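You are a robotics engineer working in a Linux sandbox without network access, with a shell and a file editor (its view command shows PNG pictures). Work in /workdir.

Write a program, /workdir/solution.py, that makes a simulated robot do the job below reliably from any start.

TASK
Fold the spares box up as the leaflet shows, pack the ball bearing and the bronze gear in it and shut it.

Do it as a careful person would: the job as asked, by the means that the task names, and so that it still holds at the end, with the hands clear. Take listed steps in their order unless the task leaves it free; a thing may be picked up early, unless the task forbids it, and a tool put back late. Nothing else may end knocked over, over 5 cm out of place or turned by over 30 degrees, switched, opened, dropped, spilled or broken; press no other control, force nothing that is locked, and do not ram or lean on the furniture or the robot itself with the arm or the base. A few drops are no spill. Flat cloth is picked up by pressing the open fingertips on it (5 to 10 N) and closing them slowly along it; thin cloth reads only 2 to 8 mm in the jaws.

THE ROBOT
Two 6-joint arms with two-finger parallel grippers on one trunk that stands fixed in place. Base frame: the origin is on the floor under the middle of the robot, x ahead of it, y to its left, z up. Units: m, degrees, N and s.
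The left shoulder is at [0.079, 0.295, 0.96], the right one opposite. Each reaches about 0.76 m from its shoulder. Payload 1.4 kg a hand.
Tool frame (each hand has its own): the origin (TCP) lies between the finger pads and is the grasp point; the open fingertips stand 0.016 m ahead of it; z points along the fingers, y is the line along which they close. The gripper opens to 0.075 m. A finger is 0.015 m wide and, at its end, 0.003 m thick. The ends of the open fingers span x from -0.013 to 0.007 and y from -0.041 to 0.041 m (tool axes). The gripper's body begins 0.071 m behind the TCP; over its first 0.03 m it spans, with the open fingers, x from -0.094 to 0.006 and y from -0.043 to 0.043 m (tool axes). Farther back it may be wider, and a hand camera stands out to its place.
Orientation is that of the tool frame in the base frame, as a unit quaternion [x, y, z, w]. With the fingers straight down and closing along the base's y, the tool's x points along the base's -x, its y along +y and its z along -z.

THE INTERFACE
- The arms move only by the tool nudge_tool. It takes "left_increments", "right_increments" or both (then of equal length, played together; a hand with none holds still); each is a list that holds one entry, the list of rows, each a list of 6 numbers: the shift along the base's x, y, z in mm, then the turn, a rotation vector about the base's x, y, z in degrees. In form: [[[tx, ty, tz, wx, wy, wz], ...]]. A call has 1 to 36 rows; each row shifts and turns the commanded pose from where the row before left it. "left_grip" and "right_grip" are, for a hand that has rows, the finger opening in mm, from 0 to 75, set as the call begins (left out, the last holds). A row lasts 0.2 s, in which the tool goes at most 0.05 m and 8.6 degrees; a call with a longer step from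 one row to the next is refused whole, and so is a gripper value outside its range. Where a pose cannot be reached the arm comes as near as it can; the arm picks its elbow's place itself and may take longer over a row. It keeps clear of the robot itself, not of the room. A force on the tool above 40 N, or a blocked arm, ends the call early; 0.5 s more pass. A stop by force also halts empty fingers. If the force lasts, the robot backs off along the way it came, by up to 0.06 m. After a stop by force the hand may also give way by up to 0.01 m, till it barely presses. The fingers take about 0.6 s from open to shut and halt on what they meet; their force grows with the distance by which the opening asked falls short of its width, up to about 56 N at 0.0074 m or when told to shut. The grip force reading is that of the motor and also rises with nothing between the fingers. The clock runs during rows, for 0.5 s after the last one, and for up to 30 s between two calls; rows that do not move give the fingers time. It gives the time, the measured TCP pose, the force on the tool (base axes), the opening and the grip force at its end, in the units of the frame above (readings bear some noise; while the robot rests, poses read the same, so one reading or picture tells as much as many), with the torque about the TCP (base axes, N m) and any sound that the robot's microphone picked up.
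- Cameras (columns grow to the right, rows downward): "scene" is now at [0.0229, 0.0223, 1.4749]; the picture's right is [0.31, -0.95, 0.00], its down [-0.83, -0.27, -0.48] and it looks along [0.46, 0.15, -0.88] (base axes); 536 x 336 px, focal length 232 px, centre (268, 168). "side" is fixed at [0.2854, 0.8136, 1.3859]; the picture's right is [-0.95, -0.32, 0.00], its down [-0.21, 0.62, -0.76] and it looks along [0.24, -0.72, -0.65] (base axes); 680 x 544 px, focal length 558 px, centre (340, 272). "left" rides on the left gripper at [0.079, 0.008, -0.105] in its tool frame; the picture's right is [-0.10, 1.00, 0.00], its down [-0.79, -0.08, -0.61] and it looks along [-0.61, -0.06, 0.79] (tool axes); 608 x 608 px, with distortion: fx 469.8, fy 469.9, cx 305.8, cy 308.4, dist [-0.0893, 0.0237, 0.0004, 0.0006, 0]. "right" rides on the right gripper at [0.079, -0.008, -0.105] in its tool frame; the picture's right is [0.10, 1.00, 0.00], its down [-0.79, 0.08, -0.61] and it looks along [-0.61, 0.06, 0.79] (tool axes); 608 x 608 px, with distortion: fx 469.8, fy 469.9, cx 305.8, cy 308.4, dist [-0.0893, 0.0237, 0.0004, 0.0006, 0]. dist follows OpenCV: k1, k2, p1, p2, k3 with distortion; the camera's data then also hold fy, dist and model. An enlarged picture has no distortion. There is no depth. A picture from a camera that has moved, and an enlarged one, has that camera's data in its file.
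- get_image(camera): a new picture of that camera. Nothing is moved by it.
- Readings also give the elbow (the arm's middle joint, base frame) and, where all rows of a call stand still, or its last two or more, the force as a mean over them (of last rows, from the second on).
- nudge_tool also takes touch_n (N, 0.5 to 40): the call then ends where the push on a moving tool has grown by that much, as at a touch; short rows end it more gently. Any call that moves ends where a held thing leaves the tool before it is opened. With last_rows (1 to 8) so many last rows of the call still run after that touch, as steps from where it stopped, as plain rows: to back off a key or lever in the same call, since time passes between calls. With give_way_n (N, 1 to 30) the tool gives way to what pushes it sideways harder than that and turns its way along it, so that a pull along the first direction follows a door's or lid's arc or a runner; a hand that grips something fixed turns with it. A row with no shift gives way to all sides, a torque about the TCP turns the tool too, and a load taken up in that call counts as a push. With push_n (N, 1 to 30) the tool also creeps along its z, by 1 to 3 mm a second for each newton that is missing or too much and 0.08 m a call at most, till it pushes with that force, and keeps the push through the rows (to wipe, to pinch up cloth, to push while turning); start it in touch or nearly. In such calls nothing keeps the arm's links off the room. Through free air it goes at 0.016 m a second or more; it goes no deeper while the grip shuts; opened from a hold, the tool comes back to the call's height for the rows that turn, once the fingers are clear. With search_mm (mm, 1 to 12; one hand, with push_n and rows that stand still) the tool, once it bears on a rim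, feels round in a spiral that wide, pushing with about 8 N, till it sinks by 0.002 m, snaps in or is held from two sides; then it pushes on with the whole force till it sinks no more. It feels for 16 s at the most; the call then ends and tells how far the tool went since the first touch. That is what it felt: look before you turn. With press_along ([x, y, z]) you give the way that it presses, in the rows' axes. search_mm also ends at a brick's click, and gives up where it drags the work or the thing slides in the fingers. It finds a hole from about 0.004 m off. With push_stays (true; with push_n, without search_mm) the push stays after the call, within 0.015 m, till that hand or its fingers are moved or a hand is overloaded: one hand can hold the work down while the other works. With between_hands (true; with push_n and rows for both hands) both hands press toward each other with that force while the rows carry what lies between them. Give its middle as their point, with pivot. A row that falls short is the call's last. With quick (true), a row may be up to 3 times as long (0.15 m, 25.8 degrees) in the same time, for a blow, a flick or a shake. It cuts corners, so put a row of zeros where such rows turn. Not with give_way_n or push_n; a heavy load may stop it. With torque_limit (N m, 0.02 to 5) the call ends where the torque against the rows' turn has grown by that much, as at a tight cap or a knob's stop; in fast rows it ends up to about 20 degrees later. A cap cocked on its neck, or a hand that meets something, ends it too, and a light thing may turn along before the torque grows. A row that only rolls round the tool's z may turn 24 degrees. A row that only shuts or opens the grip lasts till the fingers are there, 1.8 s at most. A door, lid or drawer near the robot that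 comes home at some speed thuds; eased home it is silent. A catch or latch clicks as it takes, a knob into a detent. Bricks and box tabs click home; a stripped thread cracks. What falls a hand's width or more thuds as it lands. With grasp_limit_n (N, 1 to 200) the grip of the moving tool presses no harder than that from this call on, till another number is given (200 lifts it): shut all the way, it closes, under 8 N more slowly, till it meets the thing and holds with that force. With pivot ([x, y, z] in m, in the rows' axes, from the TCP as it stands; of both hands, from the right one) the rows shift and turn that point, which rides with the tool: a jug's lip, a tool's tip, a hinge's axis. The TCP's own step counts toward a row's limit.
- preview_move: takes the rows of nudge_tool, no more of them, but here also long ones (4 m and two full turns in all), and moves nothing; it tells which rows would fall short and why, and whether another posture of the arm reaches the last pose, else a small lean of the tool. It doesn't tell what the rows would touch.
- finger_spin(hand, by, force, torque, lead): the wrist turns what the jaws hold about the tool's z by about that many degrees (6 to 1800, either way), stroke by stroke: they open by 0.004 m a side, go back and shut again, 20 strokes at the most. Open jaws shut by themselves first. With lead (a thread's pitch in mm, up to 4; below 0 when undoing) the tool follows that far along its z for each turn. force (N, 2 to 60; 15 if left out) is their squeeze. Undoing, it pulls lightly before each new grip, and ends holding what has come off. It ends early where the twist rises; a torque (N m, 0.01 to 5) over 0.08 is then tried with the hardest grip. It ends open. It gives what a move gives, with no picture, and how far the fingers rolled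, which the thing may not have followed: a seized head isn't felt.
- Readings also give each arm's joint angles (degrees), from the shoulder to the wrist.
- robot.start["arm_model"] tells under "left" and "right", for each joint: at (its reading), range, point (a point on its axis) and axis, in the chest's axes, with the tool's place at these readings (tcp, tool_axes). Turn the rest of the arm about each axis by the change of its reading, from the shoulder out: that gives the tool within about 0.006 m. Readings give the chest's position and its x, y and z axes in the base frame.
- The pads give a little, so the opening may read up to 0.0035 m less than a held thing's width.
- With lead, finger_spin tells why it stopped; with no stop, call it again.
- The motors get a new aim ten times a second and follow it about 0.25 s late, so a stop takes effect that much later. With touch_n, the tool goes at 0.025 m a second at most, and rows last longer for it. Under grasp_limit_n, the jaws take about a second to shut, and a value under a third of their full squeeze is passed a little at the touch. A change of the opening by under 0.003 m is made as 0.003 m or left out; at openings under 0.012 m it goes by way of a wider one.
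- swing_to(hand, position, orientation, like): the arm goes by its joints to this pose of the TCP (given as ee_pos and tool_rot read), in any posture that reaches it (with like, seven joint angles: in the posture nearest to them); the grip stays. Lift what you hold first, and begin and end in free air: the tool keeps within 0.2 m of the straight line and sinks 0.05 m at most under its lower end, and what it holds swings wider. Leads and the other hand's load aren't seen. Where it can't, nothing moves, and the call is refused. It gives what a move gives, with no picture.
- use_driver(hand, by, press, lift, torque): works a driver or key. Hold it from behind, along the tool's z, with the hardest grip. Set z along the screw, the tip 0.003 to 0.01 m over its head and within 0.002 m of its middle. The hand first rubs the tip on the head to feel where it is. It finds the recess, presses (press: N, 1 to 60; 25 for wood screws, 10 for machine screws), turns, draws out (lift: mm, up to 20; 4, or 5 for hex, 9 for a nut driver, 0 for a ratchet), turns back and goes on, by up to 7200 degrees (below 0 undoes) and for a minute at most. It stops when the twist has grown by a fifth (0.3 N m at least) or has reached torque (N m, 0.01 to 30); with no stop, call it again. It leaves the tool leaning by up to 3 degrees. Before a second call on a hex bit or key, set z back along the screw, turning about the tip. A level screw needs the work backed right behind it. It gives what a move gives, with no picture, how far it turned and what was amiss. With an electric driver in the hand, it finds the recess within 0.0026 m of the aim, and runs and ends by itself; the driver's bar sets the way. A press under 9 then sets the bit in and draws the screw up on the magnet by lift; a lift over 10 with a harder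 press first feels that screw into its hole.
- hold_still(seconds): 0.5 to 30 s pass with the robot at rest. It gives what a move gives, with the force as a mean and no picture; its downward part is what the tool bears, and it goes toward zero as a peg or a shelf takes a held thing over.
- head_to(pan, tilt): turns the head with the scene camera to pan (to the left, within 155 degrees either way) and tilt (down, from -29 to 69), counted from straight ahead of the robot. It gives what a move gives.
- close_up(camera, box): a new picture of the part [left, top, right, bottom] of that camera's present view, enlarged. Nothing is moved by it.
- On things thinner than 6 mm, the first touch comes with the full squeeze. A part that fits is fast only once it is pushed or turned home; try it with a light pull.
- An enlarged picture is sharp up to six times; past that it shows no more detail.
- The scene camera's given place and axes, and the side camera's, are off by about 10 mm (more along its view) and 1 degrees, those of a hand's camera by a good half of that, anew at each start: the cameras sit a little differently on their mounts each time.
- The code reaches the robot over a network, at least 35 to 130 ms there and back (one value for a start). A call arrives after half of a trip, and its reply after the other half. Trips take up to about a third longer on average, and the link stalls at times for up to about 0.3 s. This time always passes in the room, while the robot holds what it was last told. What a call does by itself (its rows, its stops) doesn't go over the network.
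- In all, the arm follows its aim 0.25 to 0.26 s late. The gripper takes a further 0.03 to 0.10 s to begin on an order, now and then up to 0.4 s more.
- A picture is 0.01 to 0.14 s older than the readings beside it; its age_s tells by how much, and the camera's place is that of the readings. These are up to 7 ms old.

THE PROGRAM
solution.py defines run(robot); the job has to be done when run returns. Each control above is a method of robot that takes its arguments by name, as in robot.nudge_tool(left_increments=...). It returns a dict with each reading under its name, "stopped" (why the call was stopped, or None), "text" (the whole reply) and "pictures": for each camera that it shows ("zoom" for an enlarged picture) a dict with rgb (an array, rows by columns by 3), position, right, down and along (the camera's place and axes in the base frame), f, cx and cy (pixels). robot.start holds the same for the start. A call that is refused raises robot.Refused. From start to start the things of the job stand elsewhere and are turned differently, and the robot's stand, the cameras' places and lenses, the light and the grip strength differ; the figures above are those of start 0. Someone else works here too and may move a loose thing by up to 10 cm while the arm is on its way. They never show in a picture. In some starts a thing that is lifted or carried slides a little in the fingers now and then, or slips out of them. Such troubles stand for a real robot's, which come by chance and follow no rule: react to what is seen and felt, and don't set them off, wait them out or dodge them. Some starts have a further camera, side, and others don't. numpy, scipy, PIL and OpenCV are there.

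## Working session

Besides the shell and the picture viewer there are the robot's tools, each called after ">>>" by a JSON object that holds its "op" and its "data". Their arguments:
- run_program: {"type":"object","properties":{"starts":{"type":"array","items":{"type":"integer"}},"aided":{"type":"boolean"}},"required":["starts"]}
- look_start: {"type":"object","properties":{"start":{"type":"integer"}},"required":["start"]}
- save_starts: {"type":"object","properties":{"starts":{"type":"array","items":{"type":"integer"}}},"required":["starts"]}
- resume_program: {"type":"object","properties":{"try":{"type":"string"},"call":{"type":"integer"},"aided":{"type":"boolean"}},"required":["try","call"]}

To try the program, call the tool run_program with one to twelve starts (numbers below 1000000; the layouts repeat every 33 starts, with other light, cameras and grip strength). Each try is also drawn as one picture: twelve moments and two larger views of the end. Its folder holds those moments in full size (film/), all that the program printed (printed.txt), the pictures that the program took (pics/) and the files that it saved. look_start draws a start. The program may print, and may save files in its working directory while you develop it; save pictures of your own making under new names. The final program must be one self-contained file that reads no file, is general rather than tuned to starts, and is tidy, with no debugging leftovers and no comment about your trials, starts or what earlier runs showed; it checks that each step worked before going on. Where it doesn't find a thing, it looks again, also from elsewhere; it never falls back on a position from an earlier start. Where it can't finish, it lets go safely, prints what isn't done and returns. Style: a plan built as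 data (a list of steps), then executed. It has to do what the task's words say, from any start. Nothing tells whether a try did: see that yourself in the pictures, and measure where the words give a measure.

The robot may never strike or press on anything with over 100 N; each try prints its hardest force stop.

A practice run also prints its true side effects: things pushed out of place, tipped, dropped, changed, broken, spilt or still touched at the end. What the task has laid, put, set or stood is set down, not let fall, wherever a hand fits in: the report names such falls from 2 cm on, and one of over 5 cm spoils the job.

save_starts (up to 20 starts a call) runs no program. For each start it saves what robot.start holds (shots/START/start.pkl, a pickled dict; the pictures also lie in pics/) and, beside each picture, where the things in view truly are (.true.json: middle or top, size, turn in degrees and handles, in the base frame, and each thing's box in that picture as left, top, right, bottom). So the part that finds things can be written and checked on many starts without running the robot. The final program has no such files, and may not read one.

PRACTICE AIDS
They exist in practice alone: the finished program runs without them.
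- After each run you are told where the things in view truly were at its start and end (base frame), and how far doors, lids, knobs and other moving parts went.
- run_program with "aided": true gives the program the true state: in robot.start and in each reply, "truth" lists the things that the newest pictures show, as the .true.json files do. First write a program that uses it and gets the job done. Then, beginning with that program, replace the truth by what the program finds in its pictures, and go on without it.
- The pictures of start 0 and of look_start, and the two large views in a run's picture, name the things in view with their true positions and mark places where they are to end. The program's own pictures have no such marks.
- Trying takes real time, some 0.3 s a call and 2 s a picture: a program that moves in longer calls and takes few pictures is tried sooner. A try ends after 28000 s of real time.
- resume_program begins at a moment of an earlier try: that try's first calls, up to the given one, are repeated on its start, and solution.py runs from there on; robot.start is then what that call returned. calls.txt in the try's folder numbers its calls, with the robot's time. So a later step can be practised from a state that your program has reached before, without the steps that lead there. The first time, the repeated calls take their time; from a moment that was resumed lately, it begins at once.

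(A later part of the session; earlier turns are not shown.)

```bash
cd /workdir; cat dev/driver.py; cat dev/cfg.py; cat dev/x_dbg.py; cat fake.py; cat off.py; cat mk.sh; cat L; ls
```

```text
import traceback
RESUME=None; STOP=None; FILM=(); PATCH=None; QUIT=None; LIMIT=2600
class Quit(BaseException): pass
filming=None
cv2.setNumThreads(1)
def stamp(b): return '%4d %4.0f w%4.0f'%(b.rig.robot.n,b.rig.robot.clock,time.time()-T0)
def fn_name(f):
    a=''
    while hasattr(f,'func'): a=' '.join(SHORT.get(x,str(x)) for x in f.args if isinstance(x,(str,int,float))); f=f.func
    return f.__name__+' '+a
def compare(b,tag=''):
    spy=b.rig.robot; box=b.box; t=truth_box(spy) if spy.T else None
    o=['   box (%.0f %.0f %.0f)'%(*box.centre[:2],box.yaw)]
    if t: o.append('d(%.1f %.1f %.1f)'%(*(box.centre-t.centre)[:2],wrap(box.yaw-t.yaw)))
    tb=spy.T.get('spares box')
    if tb and tb['tilt']: o.append('TILT %s'%tb['tilt'])
    for k,v in SHORT.items():
        tr=spy.T.get('spares box '+k); a=box.angles[k]
        if tr:
            if (abs(tr['now'])>1.5 or abs(a)>1.5) and not (b.latched() and k in LATCHED and abs(tr['now']-a)<5): o.append('%s %.0f/%.0f%s%s'%(v,a,tr['now'],'' if 'spares box '+k in spy.fresh else '?','!' if abs(a-tr['now'])>8 else ''))
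        elif abs(a)>1.5: o.append('%s %.0f'%(v,a))
    log(stamp(b),*o,'ag %.2f'%b.agreement,tag)
def wrapm(cls,name):
    old=getattr(cls,name)
    def deco(f):
        setattr(cls,name,lambda s,*a,**k: f(old,s,*a,**k)); return f
    return deco
def snap(b,name,cam='side'):
    try: p=b.rig.robot.get_image(camera=cam)['pictures'][cam]
    except Exception: p=b.rig.robot.get_image(camera='scene')['pictures']['scene']
    cv2.imwrite(name+'.jpg',np.asarray(p['rgb'])[:,:,::-1])
@wrapm(Bench,'close_view')
def _(old,s,*boxes):
    r=old(s,*boxes); s.rig.robot.view=r; return r
@wrapm(Bench,'look')
def _(old,s,expected,*a,**k):
    t=time.process_time(); spy=s.rig.robot; before=s.box
    try: old(s,expected,*a,**k)
    finally:
        if QUIT and QUIT(s): s.quit=True
        compare(s,'%.1fs'%(time.process_time()-t)); v=spy.view[0]; tb=truth_box(spy) if spy.T else None
        cv2.imwrite('v%04d.png'%spy.n,v.rgb[:,:,::-1]); desc_=lambda b: b and (b.centre,b.yaw,b.angles)
        pickle.dump(({k:x for k,x in v.__dict__.items() if k not in('rgb','smooth')},desc_(before),desc_(expected),desc_(s.box),desc_(tb),s.things),open('v%04d.pkl'%spy.n,'wb'))
@wrapm(Bench,'find_things')
def _(old,s,*a,**k):
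    old(s,*a,**k); T=s.rig.robot.T
    log(stamp(s),'   things',*['%s %s'%(n[-4:],p.round())+(' d%s'%(p-to_world(T[n]['centre'])+THINGS[n][1]/2*EZ).round() if n in T else '') for n,p in s.things.items()])
@wrapm(Bench,'locate_head')
def _(old,s):
    r=old(s); compare(s,'head %s'%r); return r
@wrapm(Bench,'calibrate')
def _(old,s,*a):
    old(s,*a); log(stamp(s),'   sightings',[(len(a.sightings),a.tips_seen is not None) for a in s.rig.arms.values()],'front %.0f'%s.table.front)
@wrapm(Bench,'best_place')
def _(old,s,station,plan):
    t=time.process_time(); r=old(s,station,plan); log(stamp(s),'   place %.2f (%.0f %.0f %.0f) %.0fs'%(r[0],*r[1].centre[:2],r[1].yaw,time.process_time()-t)); return r
@wrapm(Bench,'attempt')
def _(old,s,act,*a):
    def f(*a):
        c=a[-1]
        if c.side: log(stamp(s),'  >',fn_name(act),'%.2f'%c.score,c.side[0].upper(),desc(c.path),'' if c.second is None else c.second if np.isscalar(c.second) else '| '+desc(c.second))
        global filming
        if s.rig.robot.clock>LIMIT or getattr(s,'quit',0): raise Quit()
        if any(fn_name(act).startswith(x) for x in FILM): keep(s,None); filming=s,c.side
        try: act(*a)
        except Failed as e:
            log(stamp(s),'   TROUBLE',e,[(x.name,x.lineno) for x in traceback.extract_tb(e.__traceback__) if x.name not in('f','<lambda>','go','move','send','stopped')]); snap(s,'t%04d'%s.rig.robot.n); raise
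        finally: filming=None
    old(s,f,*a)
def frame(tag,sides):
    b,side=filming; rig=b.rig; spy=rig.robot; Rb=rot_z(b.box.yaw); o=[]; cam=FILM_CAM or side
    pic=spy.get_image(camera=cam)['pictures'][cam]; name='f%04d'%spy.n; cv2.imwrite(name+'.jpg',np.asarray(pic['rgb'])[:,:,::-1])
    for h in sides:
        a=rig.arms[h]; p,R=a.pose(); e=p-a.goal[0] if a.goal else p*0
        o.append('%s p%s e%s r%s F%s g%.1f s%.0f'%(h[0].upper(),(p-b.box.centre)@Rb,e@Rb,(rotvec(R@a.goal[1].T)@Rb).round() if a.goal else '',(tipforce(a)@Rb).round(),a.gap,a.squeeze))
    log('    ',name,tag,*o,' '.join('%s %.0f'%(v,spy.T['spares box '+k]['now']) for k,v in SHORT.items() if v in WATCH and 'spares box '+k in spy.fresh))
FILM_CAM=None; WATCH=('FW','TOP','IW','RFE','LFE','RS','LS')
for nm in('follow','grip'):
    @wrapm(Rig,nm)
    def _(old,s,side,*a,nm=nm,**k):
        try: old(s,side,*a,**k)
        finally:
            if filming: frame(nm[0],[side])
@wrapm(Rig,'settle')
def _(old,s,side,*a,**k):
    try: old(s,side,*a,**k)
    except Failed:
        a=s.arms[side]; log('   settle miss',a.pose()[0]-a.goal[0],'at',a.goal[0],'force',a.force,'tip',tipforce(a)); raise
    if filming and filming[1]==side: frame('s',[side])
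_execute=execute
def execute(bench,step,*a):
    if not step.done(): log(stamp(bench),'==',step.title)
    r=_execute(bench,step,*a)
    if not r: log(stamp(bench),'NOT DONE',step.title)
    return r
def keep(bench,k):
    views=[v for v in [bench.rig.scene]+[a.tips_seen[0] for a in bench.rig.arms.values() if a.tips_seen] if v]
    for v in views[1:]: v.rgb=v.smooth=None
    st,rp=bench.station,bench.rig.reply; bench.station=st and tuple(st); bench.rig.reply=None
    save((bench,k),bench.rig,'k%04d'%bench.rig.robot.n); bench.station,bench.rig.reply=st,rp
def run(robot):
    log('wall',time.strftime('%X'))
    if RESUME:
        (bench,k),spy=load('/workdir/runs/'+RESUME+'.pkl',robot); bench.rig.robot=spy; bench.rig.reply=robot.start
        bench.station=next((s for s in(TRAY,LID,SHUT) if bench.station and s[0]==bench.station[0] and len(s[2])==len(bench.station[2])),None)
        if PATCH:
            call,k=PATCH; spy.n=call; d=pickle.load(open('/workdir/runs/%s/v%04d.pkl'%(RESUME.split('/')[0],call),'rb')); bench.box=Box(*d[3]); bench.things=d[5]
            bench.rig.note(robot.start)
            for a in bench.rig.arms.values(): a.exact=False
            bench.park()
    else: bench,k=Bench(Rig(Spy(robot))),0
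    plan=build_plan(bench)
    if isinstance(k,str): k=[s.title for s in plan].index(k)
    try:
        for step in plan[k:]:
            if STOP and STOP in step.title: break
            if not step.done(): keep(bench,step.title)
            if not execute(bench,step) and step.needed: break
        else: log('ALL DONE')
    except Quit: log('QUIT')
    except Exception: log(traceback.format_exc()[-1200:])
    keep(bench,step.title); snap(bench,'end'); log(stamp(bench),bench.rig.robot.state()); log('wall',time.strftime('%X'))
RESUME='083_start2/k0570'; PATCH=(664,'roll the front wall over the ears'); FILM=('roll',); QUIT=lambda b: True
TURNING = ((6, 54, 42, 15, (3.5, 3)), (8, 44, 42, 15, (2, 4.5)), (11, 34, 42, 15, (2, 6)), (14, 24, 38, 12, (1, 7)),
           (14, 16, 34, 6, (1, 7)), (13, 12, 30, 0, (1, 6)))
def roll(self, choice):
        _, side, path, _, hold = choice
        rig, arm, (p, R, _), gaps = self.rig, self.rig.arms[side], path[1], self.roll_gaps()
        inward = -self.box.crease("front wall")[1][:, 0]
        self.press(other(side), hold)
        self.enter(side, path[0], gaps[0])
        rig.go(side, (p + 5 * EZ, R), within=2)
        rig.go(side, path[1], within=1.5)
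        rig.go(side, (p + 10 * inward, R, push(2 * inward)), speed=20)
        for way, gap in zip(path[2:-1], gaps):
            with suppress(Slipped):
                rig.follow(side, [way], grip=gap, most=3 if gap else 1, speed=40)
        p,R,_=path[-2]; along=self.box.crease("front wall")[1][:,1]; base=p-13*inward-12*EZ
        def at(far,z,lean,down=2): return base+far*inward+z*EZ, rot(lean*along)@R, push(-down*EZ)
        def step(gap,*a):
            with suppress(Slipped): rig.follow(side,[at(*a)],grip=gap,most=2,speed=30)
        arm.trim=np.zeros(6)
        step(24,10,12,0); step(17,6,12,0); step(0,4,12,0); rig.grip(side,0,rows=6)
        self.lift(other(side), hold)
        if arm.gap>12:
            step(30,13,12,0,4); step(30,16,13,-14,4); step(23,12,13,-14,5); step(0,9,13,-14,6); step(0,6,13,-7,6); step(0,3.3,13,0,4); step(0,3.3,13,4,2)
        arm.trim = np.zeros(6)
        rig.grip(side, 30)
        rig.go(side, arm.pose())
        rig.go(side, path[-1])
        self.park(side)
Hands.roll=roll
Bench.prepared=lambda s,plan,st: plan()
import pickle, copy, os, time
T0=time.time()
np.set_printoptions(precision=1, suppress=True, linewidth=200)
LOG=open('log.txt','w')
def log(*a): print(*a,file=LOG,flush=True)
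LOC={'spares box':(0,0),'spares box lid':(0,193.2),'spares box inner wall':(0,-150.8),'spares box front wall':(0,-99.1),'spares box back wall':(0,99.2),'spares box lid flap':(0,282.5),'spares box left side':(-99.2,0),'spares box right side':(99.2,0),'spares box wall top':(0,-125.1),'spares box left back ear':(-99,98.7),'spares box right back ear':(99,98.7),'spares box left front ear':(-99,-101.7),'spares box right front ear':(99,-101.7),'spares box left lid wing':(-89,196.2),'spares box right lid wing':(89,196.2)}
def truth_flat(truth):
    T={t['name']:t for t in truth}
    A=np.array([complex(*LOC[k]) for k in LOC if k in T]); B=np.array([complex(*T[k]['centre'][:2]) for k in LOC if k in T])*1000
    yaw=np.angle(((B-B.mean())*np.conj(A-A.mean())).sum()); c=B.mean()-A.mean()*np.exp(1j*yaw)
    return vec(c.real,c.imag,0),np.degrees(yaw)
SHORT={'right side':'RS','left side':'LS','right back ear':'RBE','left back ear':'LBE','right front ear':'RFE','left front ear':'LFE','front wall':'FW','wall top':'TOP','inner wall':'IW','back wall':'BW','lid':'LID','lid flap':'FLAP','right lid wing':'RW','left lid wing':'LW'}
class Spy:
    """wraps robot: counts calls, keeps truth"""
    def __init__(s,robot,n=0): s.r=robot; s.start=robot.start; s.n=n; s.T={}; s.take(robot.start)
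    def take(s,r):
        s.fresh=set()
        for t in r.get('truth') or []: s.T[t['name']]=t; s.fresh.add(t['name'])
        if 'clock' in r: s.clock=r['clock']
        for l in r['text'].split('\n'):
            if any(w in l.lower() for w in('sound','heard','click','thud','microph')): log('   ##',l)
    def __getattr__(s,name):
        def f(**kw):
            r=getattr(s.r,name)(**kw); s.n+=1; s.take(r)
            if r.get('stopped'): log('   ## STOPPED',r['stopped'])
            return r
        return f
    def state(s):
        o=[]
        b=s.T.get('spares box')
        if b: o.append('box %s %s%s%s'%(to_world(b['centre']).round().astype(int).tolist(),b['yaw'],' tilt %s'%b['tilt'] if b['tilt'] else '','' if 'spares box' in s.fresh else '?'))
        for k,v in SHORT.items():
            t=s.T.get('spares box '+k)
            if t and abs(t['now'])>0.5: o.append('%s %.0f%s'%(v,t['now'],'' if 'spares box '+k in s.fresh else '?'))
        return ' '.join(o)
def save(obj,rig,name):
    r=rig.robot; rig.robot=None
    def strip(o): return o
    import io
    class P(pickle.Pickler):
        def reducer_override(s,o):
            if type(o).__name__ in CLASSES and not isinstance(o,type): return (list,(),None,iter(['@',type(o).__name__,o.__dict__]))
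            return NotImplemented
    with open(name+'.pkl','wb') as f: P(f).dump((obj,r.n,r.T))
    rig.robot=r
CLASSES=('Arm','View','Rig','Box','Bench','Table')
def load(path,robot):
    obj,n,T=pickle.load(open(path,'rb')); memo={}
    def fix(o):
        if isinstance(o,list) and len(o)==3 and isinstance(o[0],str) and o[0]=='@':
            if id(o) not in memo:
                c=globals()[o[1]]; x=c.__new__(c); memo[id(o)]=x; x.__dict__.update(fix(o[2]))
            return memo[id(o)]
        if isinstance(o,dict): return {k:fix(v) for k,v in o.items()}
        if isinstance(o,list): return [fix(v) for v in o]
        if isinstance(o,tuple): return tuple(fix(v) for v in o)
        return o
    spy=Spy(robot,n); spy.T={**T,**spy.T}
    return fix(obj),spy
def truth_box(spy,old=None):
    """Box from the newest truth"""
    T=spy.T; ang={k:T['spares box '+k]['now'] for k in PANELS if 'spares box '+k in T}
    b=Box((0,0),0,ang); A=[];B=[]
    for k in PANELS:
        n='spares box'+('' if k=='base' else ' '+k)
        if n in spy.fresh:
            x,y=LOC[n]; p=b.at(k,x,y,1.5); A.append(complex(*p[:2])); B.append(complex(*T[n]['centre'][:2])*1000)
    A=np.array(A);B=np.array(B)
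    if len(A)<4: return old
    yaw=np.angle(((B-B.mean())*np.conj(A-A.mean())).sum()); c=B.mean()-A.mean()*np.exp(1j*yaw)
    return Box((c.real,c.imag),np.degrees(yaw),ang)
def tipforce(arm):
    """force at the tips from joint deflection, assuming a point contact"""
    p,R,axes,points=arm.chain(arm.q); J=cross(axes,p-points); w=1/(STIFFNESS*arm.friction(arm.q))
    return np.linalg.lstsq(J*w[:,None],(arm.command-arm.q-arm.sag)*STIFFNESS*w,rcond=None)[0]
def desc(path):
    p,R=path[len(path)//2][:2]; z=-R[:,2]
    return 'hd%4.0f lean%3.0f az%4.0f'%(np.degrees(np.arctan2(-R[1,0],-R[0,0])),leaning(R),np.degrees(np.arctan2(z[1],z[0])))
DEBUG=0
def why(H,side,path,gaps,boxes,touched):
    """per-stage marks of one path"""
    arm=H.rig.arms[side]; gaps=np.broadcast_to(gaps,len(path))
    for k,((p,R,l),gap,box) in enumerate(zip(path,gaps,boxes)):
        q=arm.solve(p[None],R[None]); P,RR,ax,pts=arm.true_chain(q); balls=arm.balls(P,RR,ax,pts); f=finger_points(gap)
        o=['q',q[0].round(),'table %.0f(%d)'%((balls[0,:,2]-RADII).min(),(balls[0,:,2]-RADII).argmin()),'room %.0f(%d)'%((H.table.room(balls)[0]-RADII).min(),(H.table.room(balls)[0]-RADII).argmin()),'fin %.0f'%(P[:,2]+(RR[:,2]@f[f[:,2]<-20].T).min(1))[0]]
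        for points in H.obstacles(box,touched if 0<k<len(path)-1 else ()):
            if len(points):
                a,b=hand_distances(P,RR,gap,points); r=cKDTree(points).query(balls[0,10:])[0]-RADII[10:]
                o.append('| f%.0f b%.0f r%.0f(%d)'%(a[0],b[0],r.min(),r.argmin()+10))
        print('  ',k,*o)
def explain(H,fn,n=1):
    old=H.ways
    def ways(side,w,gaps,boxes,touched,**o):
        r=old(side,w,gaps,boxes,touched,**o); print(side,len(r.score),r.score[:3],r.marks[:1]*1.0)
        if not len(r.score):
            P,R,l=stacked(w); m=np.broadcast_to(o.get('merit',1),len(P)); arm=H.rig.arms[side]; mg=arm.margin(arm.solve(P,R)).min(1)
            i=np.argmax(np.minimum(m,(mg-4)/14)); print('merit',m[i],m.max(),'margin',mg[i],desc(list(zip(P[i],R[i],l[i])))); why(H,side,list(zip(P[i],R[i],l[i])),gaps,boxes,touched)
        for i in range(min(n,len(r.score))): print(desc(r.path(i))); why(H,side,r.path(i),gaps,boxes,touched)
        return r
    H.ways=ways
    try: return fn()
    finally: del H.ways
"""planning-only dry run: python3 fake.py start..."""
import os,sys; os.environ['OMP_NUM_THREADS']='1'; os.environ['OPENBLAS_NUM_THREADS']='1'
exec(open('/workdir/off.py').read())
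import json
def log(*a): print(*a,flush=True)
class Fake:
    n=0; clock=0; T={}
    Refused=KeyError
    def __init__(s,n): s.start=pickle.load(open(f'/workdir/shots/{n}/start.pkl','rb'))
def send(s,commands,grips=None,**o):
    for side,g in (grips or {}).items(): s.arms[side].opening=g; s.arms[side].gap=g if g else 53 if s.holding else 0; s.arms[side].squeeze=10
    for side,c in commands.items(): a=s.arms[side]; a.command=c[-1]; a.q=a.wanted.copy()
    s.robot.n+=1; s.robot.clock+=0.5+0.2*len(c)
Rig.send=send; Rig.holding=False; Rig.settle=lambda *a,**k:None; Rig.hand_view=lambda *a:None
def wait(s,t): s.robot.clock+=t
Rig.wait=wait
def survey(s,pan):
    import glob
    T=[t for f in glob.glob(f'/workdir/shots/{N}/pics/*.true.json') for t in (lambda j: j if isinstance(j,list) else j['things'])(json.load(open(f)))]
    c,yaw=truth_flat(T); s.box=Box(c,yaw); T={t['name']:t for t in T}
    s.things={n:to_world(T[n]['centre'])*[1,1,0] for n in THINGS if n in T}
    for n in THINGS: s.things.setdefault(n,vec(400+100*len(s.things),-380,0))
    v=View(s.rig.robot.start['pictures']['scene']); s.table=Table.__new__(Table)
    tp=[t for k,t in T.items() if 'table' in k or 'bench' in k]
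    s.table.front=FRONT.get(N,280); cells=Table.LOW+10*np.stack(np.indices((100,140,50)),-1); x,y,z=np.moveaxis(cells,-1,0)
    filled=(x<175)&(z<145)|(x>800)
    s.table.distances=10*(ndimage.distance_transform_edt(~filled)-0.5); s.park()
    log('START',N,s.box.centre,'%.0f'%yaw,s.things)
FRONT={}
Bench.survey=survey
def look(s,e): s.box=e
Bench.look=look; Bench.find_things=lambda s:None; Bench.locate_head=lambda s:True
def calibrate(s,poses):
    for a in s.rig.arms.values(): a.sightings+=[0]*len(poses); a.tips_seen=(1,)
Bench.calibrate=calibrate; Bench.sees=lambda s,name,*a: s.things[name]
_take=Bench.take
def take(s,name,sees,c):
    s.rig.holding=True; _take(s,name,sees,c); s.rig.holding=False; p,R,_=c.path[-2]; s.things[name]=(p+R@PAD)*[1,1,0]
Bench.take=take
_slide=Bench.slide
def slide(s,c): _slide(s,c)
def look(s,e):
    for n,p in s.things.items():
        if s.inside(p,70): s.things[n]=e.centre+rot_z(e.yaw-s.box.yaw)@(p-s.box.centre)
    s.box=e
Bench.look=look
_roll=Bench.roll
def roll(s,c): _roll(s,c); s.rig.clicks=2
Bench.roll=roll
def fn_name(f):
    a=''
    while hasattr(f,'func'): a=' '.join(SHORT.get(x,str(x)) for x in f.args if isinstance(x,(str,int,float))); f=f.func
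    return f.__name__+' '+a
_att=Bench.attempt
def attempt(s,act,*a):
    c=a[-1]
    if c.side and fn_name(act)[:3]!='act': print('%s:%.2f%s'%(fn_name(act).strip().replace(' ','_')[:12],c.score,c.side[0].upper()),end=' ',flush=True)
    _att(s,act,*a)
Bench.attempt=attempt
_bp=Bench.best_place
def best_place(s,st,plan):
    t=time.time(); r=_bp(s,st,plan); print('\n [place %.2f (%.0f %.0f %.0f) %.0fs]'%(r[0],*r[1].centre[:2],r[1].yaw,time.time()-t),end=' '); return r
Bench.best_place=best_place
def dry(n):
    global N,B; N=n; t=time.time(); B=Bench(Rig(Fake(N)))
    for step in build_plan(B):
        if not execute(B,step) and step.needed: print('\nNOT DONE',step.title,B.box.centre,B.box.yaw,B.things); break
    print('\nsim %.0f s, calls %d, cpu %.0f'%(B.rig.robot.clock,B.rig.robot.n,time.time()-t))
if __name__=='__main__':
    for n in sys.argv[1:]: dry(int(n))
"""offline: load a saved rig for IK checks"""
import sys,os
os.chdir('/tmp')
src=''.join(open('/workdir/'+f).read() for f in open('/workdir/env.sh').read().split('"')[1].split())
exec(src)
class Dummy:
    start={'text':''}
def rig_of(path):
    return load('/workdir/runs/'+path+'.pkl',Dummy())[0]
def desc(path):
    p,R,_=path[len(path)//2]; z=-R[:,2]
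    return 'hd%4.0f lean%3.0f az%4.0f'%(np.degrees(np.arctan2(-R[1,0],-R[0,0])),leaning(R),np.degrees(np.arctan2(z[1],z[0])))
exec(open('/workdir/dev/x_dbg.py').read())
#!/bin/bash
cd /workdir; cat "$@" > solution.py; python3 -m py_compile solution.py
#!/bin/bash
d=$(ls -d /workdir/runs/* | tail -${2:-1} | head -1); echo $d; cat $d/log.txt | tail -${1:-60} | cut -c1-260
L
L2
M
__pycache__
an1.py
an10.py
an11.py
an12.py
an13.py
an14.py
an15.py
an16.py
an17.py
an18.py
an2.py
an20.py
an21.py
an22.py
an23.py
an24.py
an25.py
an26.py
an27.py
an28.py
an29.py
an3.py
an30.py
an4.py
an5.py
an6.py
an7.py
an8.py
an9.py
calib.pkl
dev
dev_old1
dev_old2
dev_old3
env.sh
fake.py
mk.sh
mont.py
off.py
pics
plot.py
runs
shots
solution.py
spheres.pkl
start0
top.py
```

```bash
cd /workdir; for s in 0 2 6 19; do echo "=== $s"; cut -c1-200 runs/083_start$s/log.txt | head -75; done
```

```text
=== 0
wall 12:29:08
   0    0 w   0 == find the box and the parts
   ## STOPPED stopped in row 11 (right hand): the arm was blocked (forearm on something outside); the commanded pose is now the measured one
   1    3 w   4    TROUBLE a move was stopped: stopped in row 11 (right hand): the arm was blocked (forearm on something outside); the commanded pose is now the measured one [('survey', 1768), ('park'
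  14   19 w  26    box (502 309 199) d(8.0 13.9 0.5) ag 0.00 head True
  17   25 w  33    things ring [ 494. -164.    0.] d[12. 16.  0.] gear [622. -88.   0.] d[10. 16.  0.]
  18   26 w  35 == sight the blank with both hands
  51   77 w 100    box (502 308 199) d(8.0 13.5 0.4) ag 0.50 1.1s
  51   77 w 100    TROUBLE the box cannot be made out [('_', 2258), ('calibrate', 1880), ('_', 2244), ('look', 1817)]
  58   88 w 109 == put the ball bearing aside
  58   88 w 110   > act  1.33 R hd  30 lean  0 az-180 
  58   88 w 110   > take  1.33 R hd  30 lean  0 az-180 
  81  128 w 162    things ring [ 349. -392.    0.] d[13. 18.  0.] gear [622. -88.   0.] d[10. 16.  0.]
  87  128 w 170    box (502 308 199) d(8.0 13.5 0.4) ag 0.50 1.0s
Traceback (most recent call last):
  File "solution.py", line 2294, in run
    if not execute(bench,step) and step.needed: break
           ~~~~~~~^^^^^^^^^^^^
  File "solution.py", line 2274, in execute
    r=_execute(bench,step,*a)
  File "solution.py", line 2087, in execute
    bench.look(bench.box.folded(move.angles))
    ~~~~~~~~~~^^^^^^^^^^^^^^^^^^^^^^^^^^^^^^^
  File "solution.py", line 2232, in <lambda>
    setattr(cls,name,lambda s,*a,**k: f(old,s,*a,**k)); return f
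                                      ~^^^^^^^^^^^^^^
  File "solution.py", line 2244, in _
    try: old(s,expected,*a,**k)
         ~~~^^^^^^^^^^^^^^^^^^^
  File "solution.py", line 1817, in look
    raise Failed("the box cannot be made out")
<run_path>.Failed: the box cannot be made out

  88  128 w 172 box [494, 295, 1] -161.0
wall 12:32:00
=== 2
wall 12:29:09
   0    0 w   0 == find the box and the parts
   4    4 w   6    box (464 118 158) d(12.4 4.7 0.1) ag 0.00 head True
   7   10 w  12    things ring [ 463. -300.    0.] d[15.  7.  0.] gear [ 332. -180.    0.] d[14.  6.  0.]
   8   11 w  14 == sight the blank with both hands
  33   59 w  74    box (464 118 158) d(12.4 4.9 0.1) ag 0.59 0.2s
  33   59 w  74    sightings [(3, True), (3, True)] front 222
  33   59 w  74 == put the ball bearing aside
  33   59 w  74   > act  1.33 R hd  15 lean  0 az-180 
  33   59 w  74   > take  1.33 R hd  15 lean  0 az-180 
  57   99 w 126    things ring [ 349. -424.    0.] d[15.  7.  0.] gear [ 332. -180.    0.] d[14.  6.  0.]
  58   99 w 127    box (464 118 158) d(12.4 4.9 0.1) ag 0.60 0.2s
  58   99 w 127 == put the bronze gear aside
  58   99 w 127   > act  1.33 R hd -30 lean  0 az-180 
  58   99 w 127   > take  1.33 R hd -30 lean  0 az-180 
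  84  142 w 188    things ring [ 349. -424.    0.] d[15.  7.  0.] gear [ 434. -385.    0.] d[15.  7.  0.]
  85  142 w 190    box (464 117 158) d(12.4 4.9 0.0) ag 0.61 0.2s
  85  142 w 190 == sight the blank in the middle
  85  142 w 190    place 1.17 (400 -35 155) 0s
  85  142 w 190   > slide  1.28 L hd-114 lean  0 az-180 
  96  168 w 225    box (417 -2 153) d(12.8 5.5 0.1) ag 0.60 0.2s
  96  168 w 225   > slide  1.28 L hd-116 lean  0 az-180 
 103  186 w 249    box (412 -19 152) d(13.1 5.5 -0.1) ag 0.60 0.2s
 103  186 w 249   > slide  1.28 L hd-116 lean  0 az-180 
 110  204 w 273    box (410 -20 153) d(13.3 5.8 -0.0) ag 0.60 0.2s
 110  204 w 273   > slide  1.28 L hd-116 lean  0 az-180 
 117  222 w 295    box (410 -20 153) d(13.3 5.8 -0.0) ag 0.60 0.2s
 117  222 w 295   > slide  1.28 L hd-116 lean  0 az-180 
 124  240 w 315    box (410 -21 153) d(13.3 5.4 -0.0) ag 0.60 0.2s
 124  240 w 316   > recalibrate  1.17 R hd  61 lean 23 az -38 52
 125  240 w 317    box (412 -22 153) d(14.9 4.4 -0.0) ag 0.60 head True
 185  338 w 432    box (412 -22 153) d(15.4 4.4 -0.0) ag 0.59 0.2s
 185  338 w 432    sightings [(10, True), (10, True)] front 222
 185  338 w 432 == fold the right side
 185  338 w 432   > pinch RS 1.17 R hd  61 lean 23 az -38 52
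 202  371 w 476    box (415 -23 152) d(15.5 4.8 -0.1) RS 8/12 ag 0.58 0.6s
 202  371 w 476   > pinch RS 1.17 R hd  61 lean 23 az -38 52
   ## STOPPED stopped in row 7 (right hand): the held thing left the tool; the commanded pose is now the measured one
 223  408 w 529    box (417 -25 152) d(16.2 4.6 -0.1) RS 27/30 ag 0.58 0.6s
 223  408 w 530   > fold RS 25 1.02 L hd  58 lean 24 az  90 | hd  14 lean 12 az-120
 249  487 w 643    box (418 -27 152) d(15.7 4.1 0.0) RS 84/88? RBE -12/-13 RFE -13/-13 ag 0.58 1.1s
 249  487 w 644   > fold RS 25 1.07 L hd  30 lean 12 az 120 | hd  -0 lean 12 az -90
 269  556 w 741    box (418 -26 152) d(16.1 4.5 -0.1) RS 89/92? RBE -30/-31 RFE -32/-31 ag 0.58 1.2s
 269  556 w 741 == fold the left side
 269  556 w 741   > pinch LS 1.17 R hd  63 lean 23 az 162 52
 290  594 w 793    box (417 -26 152) d(16.0 4.5 -0.1) RS 89/92? LS 7/5? RBE -30/-31 RFE -32/-31 ag 0.59 1.1s
 290  594 w 793   > pinch LS 1.17 R hd  63 lean 23 az 162 52
   ## STOPPED stopped in row 2 (right hand): the held thing left the tool; the commanded pose is now the measured one
 309  629 w 833    box (408 -25 153) d(15.3 4.6 0.0) RS 89/92 LS 14/9? RBE -30/-31 RFE -31/-31 ag 0.58 1.3s
 309  629 w 834   > fold LS 25 0.87 R hd   9 lean 36 az-120 | hd  61 lean 12 az  -0
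 333  706 w 913    box (405 -25 151) d(15.8 5.0 0.0) RS 89/91? LS 80/80 RBE -30/-31 RFE -31/-31 LFE -2/-1? ag 0.59 1.9s
 333  706 w 915   > fold LS 25 0.77 R hd -42 lean 24 az -90 | hd  30 lean  0 az-180
 356  780 w1004    box (404 -24 151) d(15.6 4.6 -0.1) RS 89/91? LS 88/86 RBE -30/-31 LBE -14/-12 RFE -31/-31 LFE -12/-12? ag 0.60 2.0s
 356  780 w1005 == bend the inner wall
 356  780 w1005   > pinch IW 1.07 L hd -32 lean 24 az-139 52
 380  822 w1061    box (404 -24 151) d(15.8 4.4 -0.0) RS 89/91? LS 88/86 RBE -30/-31 LBE -14/-12 RFE -32/-31 LFE -12/-12? TOP 6/-1 IW 8/19! ag 0.60 2.7s
 380  822 w1061 == turn in the left front ear
 380  822 w1061   > fold_ear  0.84 L hd  74 lean 24 az  90 | hd -59 lean 12 az -90
 402  888 w1140    box (404 -24 151) d(15.7 4.8 -0.1) RS 89/91? LS 81/80 RBE -30/-31 LBE -14/-12 RFE -32/-31 LFE 91/91? TOP 6/-0 IW 8/19! ag 0.58 2.6s
 402  888 w1140 == turn in the right front ear
 402  888 w1141   > fold_ear  1.08 L hd  44 lean 24 az 120 | hd  -0 lean  0 az-180
 419  944 w1220    box (403 -24 151) d(15.4 4.4 -0.1) RS 77/80 LS 80/80? RBE -30/-31 LBE -14/-12 RFE 96/95 LFE 91/91? TOP 6/-0 IW 8/19! ag 0.55 2.6s
 419  944 w1220 == turn in the left back ear
 419  944 w1220   > fold_ear  0.84 R hd  19 lean 48 az-120 | hd  60 lean  0 az-180
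 438 1003 w1307    box (404 -24 151) d(15.9 4.7 -0.1) RS 76/80? LS 74/73 RBE -30/-31 LBE 98/97 RFE 97/95 LFE 91/91? TOP 6/0 IW 8/19! ag 0.54 2.7s
 438 1003 w1307 == turn in the right back ear
 438 1003 w1309    place 0.95 (400 35 205) 1s
 438 1003 w1309   > slide  1.28 L hd -68 lean  0 az-180 
 447 1026 w1342    box (407 3 160) d(15.8 4.5 -0.1) RS 77/80? LS 74/73? RBE -30/-31 LBE 98/97 RFE 96/94 LFE 90/90? TOP 6/0 IW 9/19! ag 0.60 3.2s
 447 1026 w1342   > slide  1.28 L hd -65 lean  0 az-180 
 457 1052 w1369    box (405 13 167) d(13.1 5.4 0.7) RS 68/80?! LS 71/74? RBE -30/-31 LBE 96/96? RFE 1/94! LFE 0/90?! TOP 24/0! IW 0/19! ag 0.57 1.6s
 457 1052 w1369   > slide  1.28 L hd-108 lean  0 az-180 
 466 1076 w1397    box (406 15 167) d(13.6 5.3 0.6) RS 68/80?! LS 72/74? RBE -30/-31 LBE 97/96? RFE 0/94! LFE 0/90?! TOP 23/0! IW 0/19! ag 0.57 0.9s
 466 1076 w1397   > slide  1.28 L hd-108 lean  0 az-180 
 473 1098 w1422    box (407 15 167) d(14.3 4.6 0.3) RS 67/80?! LS 72/74? RBE -30/-31 LBE 97/96? RFE 0/94! LFE 0/90?! TOP 18/0! IW 0/19! ag 0.57 0.8s
=== 6
wall 12:29:08
   0    0 w   0 == find the box and the parts
   4    6 w   9    box (445 40 344) d(-4.0 -3.5 0.0) ag 0.00 head True
   7   11 w  15    things ring [ 579. -183.    0.] d[-1. -5.  0.] gear [ 358. -184.    0.] d[-3. -2.  0.]
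   8   13 w  17 == sight the blank with both hands
  36   60 w  76    box (445 40 344) d(-4.0 -3.5 0.0) ag 0.62 0.2s
  36   60 w  76    sightings [(3, True), (3, True)] front 252
  36   60 w  76 == put the ball bearing aside
  36   60 w  76   > act  1.04 R hd  15 lean 20 az-165 
  36   60 w  76   > take  1.04 R hd  15 lean 20 az-165 
  57   88 w 105    TROUBLE something is in the way of the right hand [('take', 1723), ('settle', 562)]
  67  106 w 124    things ring [ 579. -183.    0.] d[-1. -5.  0.] gear [ 358. -184.    0.] d[-3. -2.  0.]
  68  106 w 125    box (445 40 344) d(-4.0 -3.5 0.0) ag 0.62 0.2s
  68  106 w 125   > act  1.04 R hd  15 lean 20 az-165 
  68  106 w 125   > take  1.04 R hd  15 lean 20 az-165 
  98  155 w 189    things ring [ 337. -433.    0.] d[-3. -4.  0.] gear [ 358. -184.    0.] d[-3. -2.  0.]
  99  155 w 190    box (445 40 344) d(-4.0 -3.5 0.0) ag 0.62 0.2s
  99  155 w 190 == put the bronze gear aside
  99  155 w 191   > act  1.33 R hd -30 lean  0 az-180 
  99  155 w 191   > take  1.33 R hd -30 lean  0 az-180 
 124  196 w 248    things ring [ 337. -433.    0.] d[-3. -4.  0.] gear [ 427. -434.    0.] d[-2. -5.  0.]
 125  196 w 250    box (445 40 344) d(-4.0 -3.5 0.0) ag 0.62 0.2s
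 125  196 w 250 == sight the blank in the middle
 125  196 w 250    place 0.94 (400 -35 -25) 0s
 125  196 w 250   > slide  1.28 L hd  53 lean  0 az-180 
 133  217 w 278    box (417 -12 340) d(-3.5 -3.1 0.0) ag 0.60 0.2s
 133  217 w 278   > slide  1.28 L hd  52 lean  0 az-180 
 146  243 w 308    box (414 -23 339) d(-3.3 -2.9 -0.1) ag 0.60 0.2s
 146  243 w 308   > slide  1.28 L hd  51 lean  0 az-180 
 153  262 w 329    box (414 -23 339) d(-3.2 -2.9 -0.1) ag 0.60 0.2s
 153  262 w 329   > slide  1.28 L hd  51 lean  0 az-180 
 160  280 w 351    box (413 -23 339) d(-3.7 -3.4 -0.1) ag 0.60 0.2s
 160  280 w 351   > slide  1.28 L hd  51 lean  0 az-180 
 171  304 w 376    box (414 -23 339) d(-3.2 -3.4 -0.1) ag 0.60 0.2s
 171  304 w 377    place 0.94 (400 -35 -25) 0s
 171  304 w 377   > slide  1.28 L hd  51 lean  0 az-180 
 182  327 w 404    box (413 -23 339) d(-3.7 -3.3 -0.1) ag 0.60 0.2s
 182  327 w 405   > slide  1.28 L hd  51 lean  0 az-180 
 189  346 w 428    box (413 -23 339) d(-3.7 -3.2 -0.1) ag 0.60 0.2s
 189  346 w 428   > slide  1.28 L hd  51 lean  0 az-180 
 196  364 w 451    box (414 -23 339) d(-3.2 -3.2 -0.1) ag 0.60 0.2s
 196  364 w 451   > slide  1.28 L hd  51 lean  0 az-180 
 203  383 w 475    box (414 -23 339) d(-3.2 -3.1 -0.0) ag 0.60 0.2s
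 203  383 w 475   > slide  1.28 L hd  51 lean  0 az-180 
 210  402 w 498    box (413 -24 339) d(-3.8 -3.3 -0.1) ag 0.60 0.2s
 210  402 w 498    place 0.94 (400 -35 -25) 0s
 210  402 w 498   > slide  1.28 L hd  51 lean  0 az-180 
 217  421 w 520    box (413 -24 339) d(-3.8 -3.3 -0.1) ag 0.60 0.2s
 217  421 w 521   > slide  1.28 L hd  51 lean  0 az-180 
 230  446 w 551    box (414 -24 339) d(-3.3 -3.3 -0.1) ag 0.60 0.2s
 230  446 w 551   > slide  1.28 R hd 126 lean  0 az-180 
 237  470 w 577    box (412 -24 338) d(-3.6 -3.1 -0.1) ag 0.60 0.1s
 237  470 w 578   > slide  1.28 L hd  51 lean  0 az-180 
 244  488 w 597    box (412 -25 338) d(-3.6 -3.4 -0.1) ag 0.60 0.2s
 244  488 w 597   > slide  1.28 L hd  51 lean  0 az-180 
 254  510 w 621    box (412 -25 338) d(-3.6 -3.4 -0.1) ag 0.60 0.2s
 254  510 w 621 NOT DONE sight the blank in the middle
 255  510 w 622 box [415, -21, 1] -22.0
wall 12:39:30
=== 19
wall 12:29:10
   0    0 w   0 == find the box and the parts
   ## STOPPED stopped in row 10 (right hand): the arm was blocked; the commanded pose is now the measured one
   1    3 w   3    TROUBLE a move was stopped: stopped in row 10 (right hand): the arm was blocked; the commanded pose is now the measured one [('survey', 1768), ('park', 1243), ('travel', 590)]
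  14   20 w  27    box (457 285 12) d(3.1 -13.1 0.0) ag 0.00 head True
  17   26 w  32    things ring [547.  19.   0.] d[  4. -11.   0.] gear [406. -47.   0.] d[  2. -11.   0.]
  18   28 w  35 == sight the blank with both hands
  49   82 w  98    box (457 285 13) d(3.1 -13.1 0.2) ag 0.53 0.2s
  49   82 w  98    sightings [(3, True), (2, True)] front 305
  49   82 w  98 == put the ball bearing aside
  49   82 w  98   > act  0.85 R hd  15 lean 30 az-165 
  49   82 w  98   > take  0.85 R hd  15 lean 30 az-165 
  79  134 w 169    things ring [ 369. -413.    0.] d[  3. -11.   0.] gear [406. -47.   0.] d[  2. -11.   0.]
  80  134 w 171    box (457 285 13) d(3.1 -13.1 0.2) ag 0.53 0.2s
  80  134 w 171 == put the bronze gear aside
  80  134 w 171   > act  1.33 R hd  15 lean  0 az-180 
  80  134 w 171   > take  1.33 R hd  15 lean  0 az-180 
 109  184 w 237    things ring [ 369. -413.    0.] d[  3. -11.   0.] gear [ 459. -432.    0.] d[  2. -11.   0.]
 110  184 w 238    box (457 285 13) d(3.1 -13.1 0.2) ag 0.53 0.2s
 110  184 w 238 == sight the blank in the middle
 110  184 w 238    place 0.99 (400 35 25) 0s
 110  184 w 238   > slide  1.28 L hd  21 lean  0 az-180 
 117  206 w 276    box (416 94 10) d(2.6 -10.9 -0.1) ag 0.56 0.2s
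 117  206 w 276   > slide  1.28 L hd  20 lean  0 az-180 
 125  225 w 301    box (411 54 13) d(2.7 -10.9 -0.2) ag 0.57 0.2s
 125  225 w 301   > slide  1.28 L hd  21 lean  0 az-180 
 132  242 w 320    box (411 51 14) d(2.8 -10.9 0.0) ag 0.56 0.2s
 132  242 w 320   > slide  1.28 L hd  21 lean  0 az-180 
 139  260 w 341    box (411 51 14) d(2.8 -10.8 0.0) ag 0.56 0.2s
 139  260 w 341   > slide  1.28 L hd  21 lean  0 az-180 
 146  277 w 360    box (411 51 14) d(2.9 -10.7 0.0) ag 0.56 0.2s
 146  277 w 360   > recalibrate  0.94 L hd -73 lean 20 az  38 44
 147  277 w 361    box (414 57 14) d(5.5 -4.6 -0.3) ag 0.56 head True
 207  379 w 482    box (414 57 14) d(5.5 -4.5 -0.1) ag 0.58 0.2s
 207  379 w 482    sightings [(10, True), (9, True)] front 305
 207  379 w 482 == fold the right side
 207  379 w 482   > pinch RS 1.17 L hd -78 lean 23 az-176 52
 225  415 w 529    box (413 57 14) d(5.2 -4.4 -0.2) RS 51/14?! ag 0.60 0.5s
 225  415 w 530   > fold RS 25 1.06 L hd -29 lean 12 az 120 | hd 135 lean 12 az-120
 243  489 w 625    box (413 57 14) d(5.2 -4.4 -0.2) RS 52/12?! RFE 2/0? ag 0.60 1.1s
 243  489 w 625   > fold RS 25 1.06 L hd -29 lean 12 az 120 | hd 135 lean 12 az-120
 264  566 w 725    box (413 57 14) d(4.8 -4.4 -0.3) RS 52/12?! RFE 2/0? ag 0.60 1.1s
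 264  566 w 725   > fold RS 25 1.06 L hd -29 lean 12 az 120 | hd 135 lean 12 az-120
 284  643 w 823    box (413 58 14) d(4.8 -3.9 -0.3) RS 52/12?! RFE 2/0? ag 0.60 1.3s
 284  643 w 823   > fold RS 25 1.02 L hd -14 lean 24 az  90 | hd -46 lean 12 az 180
 303  714 w 890    box (413 58 14) d(4.7 -4.2 -0.3) RS 52/12?! RFE 2/0? ag 0.60 1.3s
 303  714 w 891   > fold RS 25 1.02 L hd -14 lean 24 az  90 | hd -46 lean 12 az 180
 322  786 w 965    box (413 58 14) d(4.6 -4.5 -0.3) RS 52/11?! RFE 2/0? ag 0.60 1.4s
 322  786 w 965   > fold RS 25 1.02 L hd -14 lean 24 az  90 | hd -46 lean 12 az 180
 346  864 w1061    box (413 58 14) d(4.7 -4.7 -0.4) RS 52/11?! RFE 2/0? ag 0.60 1.3s
 346  864 w1062   > fold RS 25 1.02 L hd  14 lean 24 az  90 | hd -31 lean 12 az 180
 368  938 w1148    box (414 58 14) d(4.6 -4.7 -0.2) RS 51/11?! RFE 2/0? ag 0.60 1.4s
 368  938 w1149   > fold RS 25 1.01 L hd -42 lean 24 az  90 | hd 134 lean 12 az 180
 386 1012 w1245    box (414 58 14) d(4.9 -4.7 -0.3) RS 52/11?! RFE 2/0? ag 0.60 1.3s
 386 1012 w1246   > fold RS 25 1.07 L hd  59 lean 12 az  90 | hd 135 lean 12 az-150
 408 1092 w1349    box (414 58 14) d(4.6 -4.2 -0.3) RS 52/11?! RFE 2/0? ag 0.60 1.4s
 408 1092 w1349 NOT DONE fold the right side
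 409 1092 w1351 box [409, 62, 1] 14.0 RS 11?
wall 12:51:41
```

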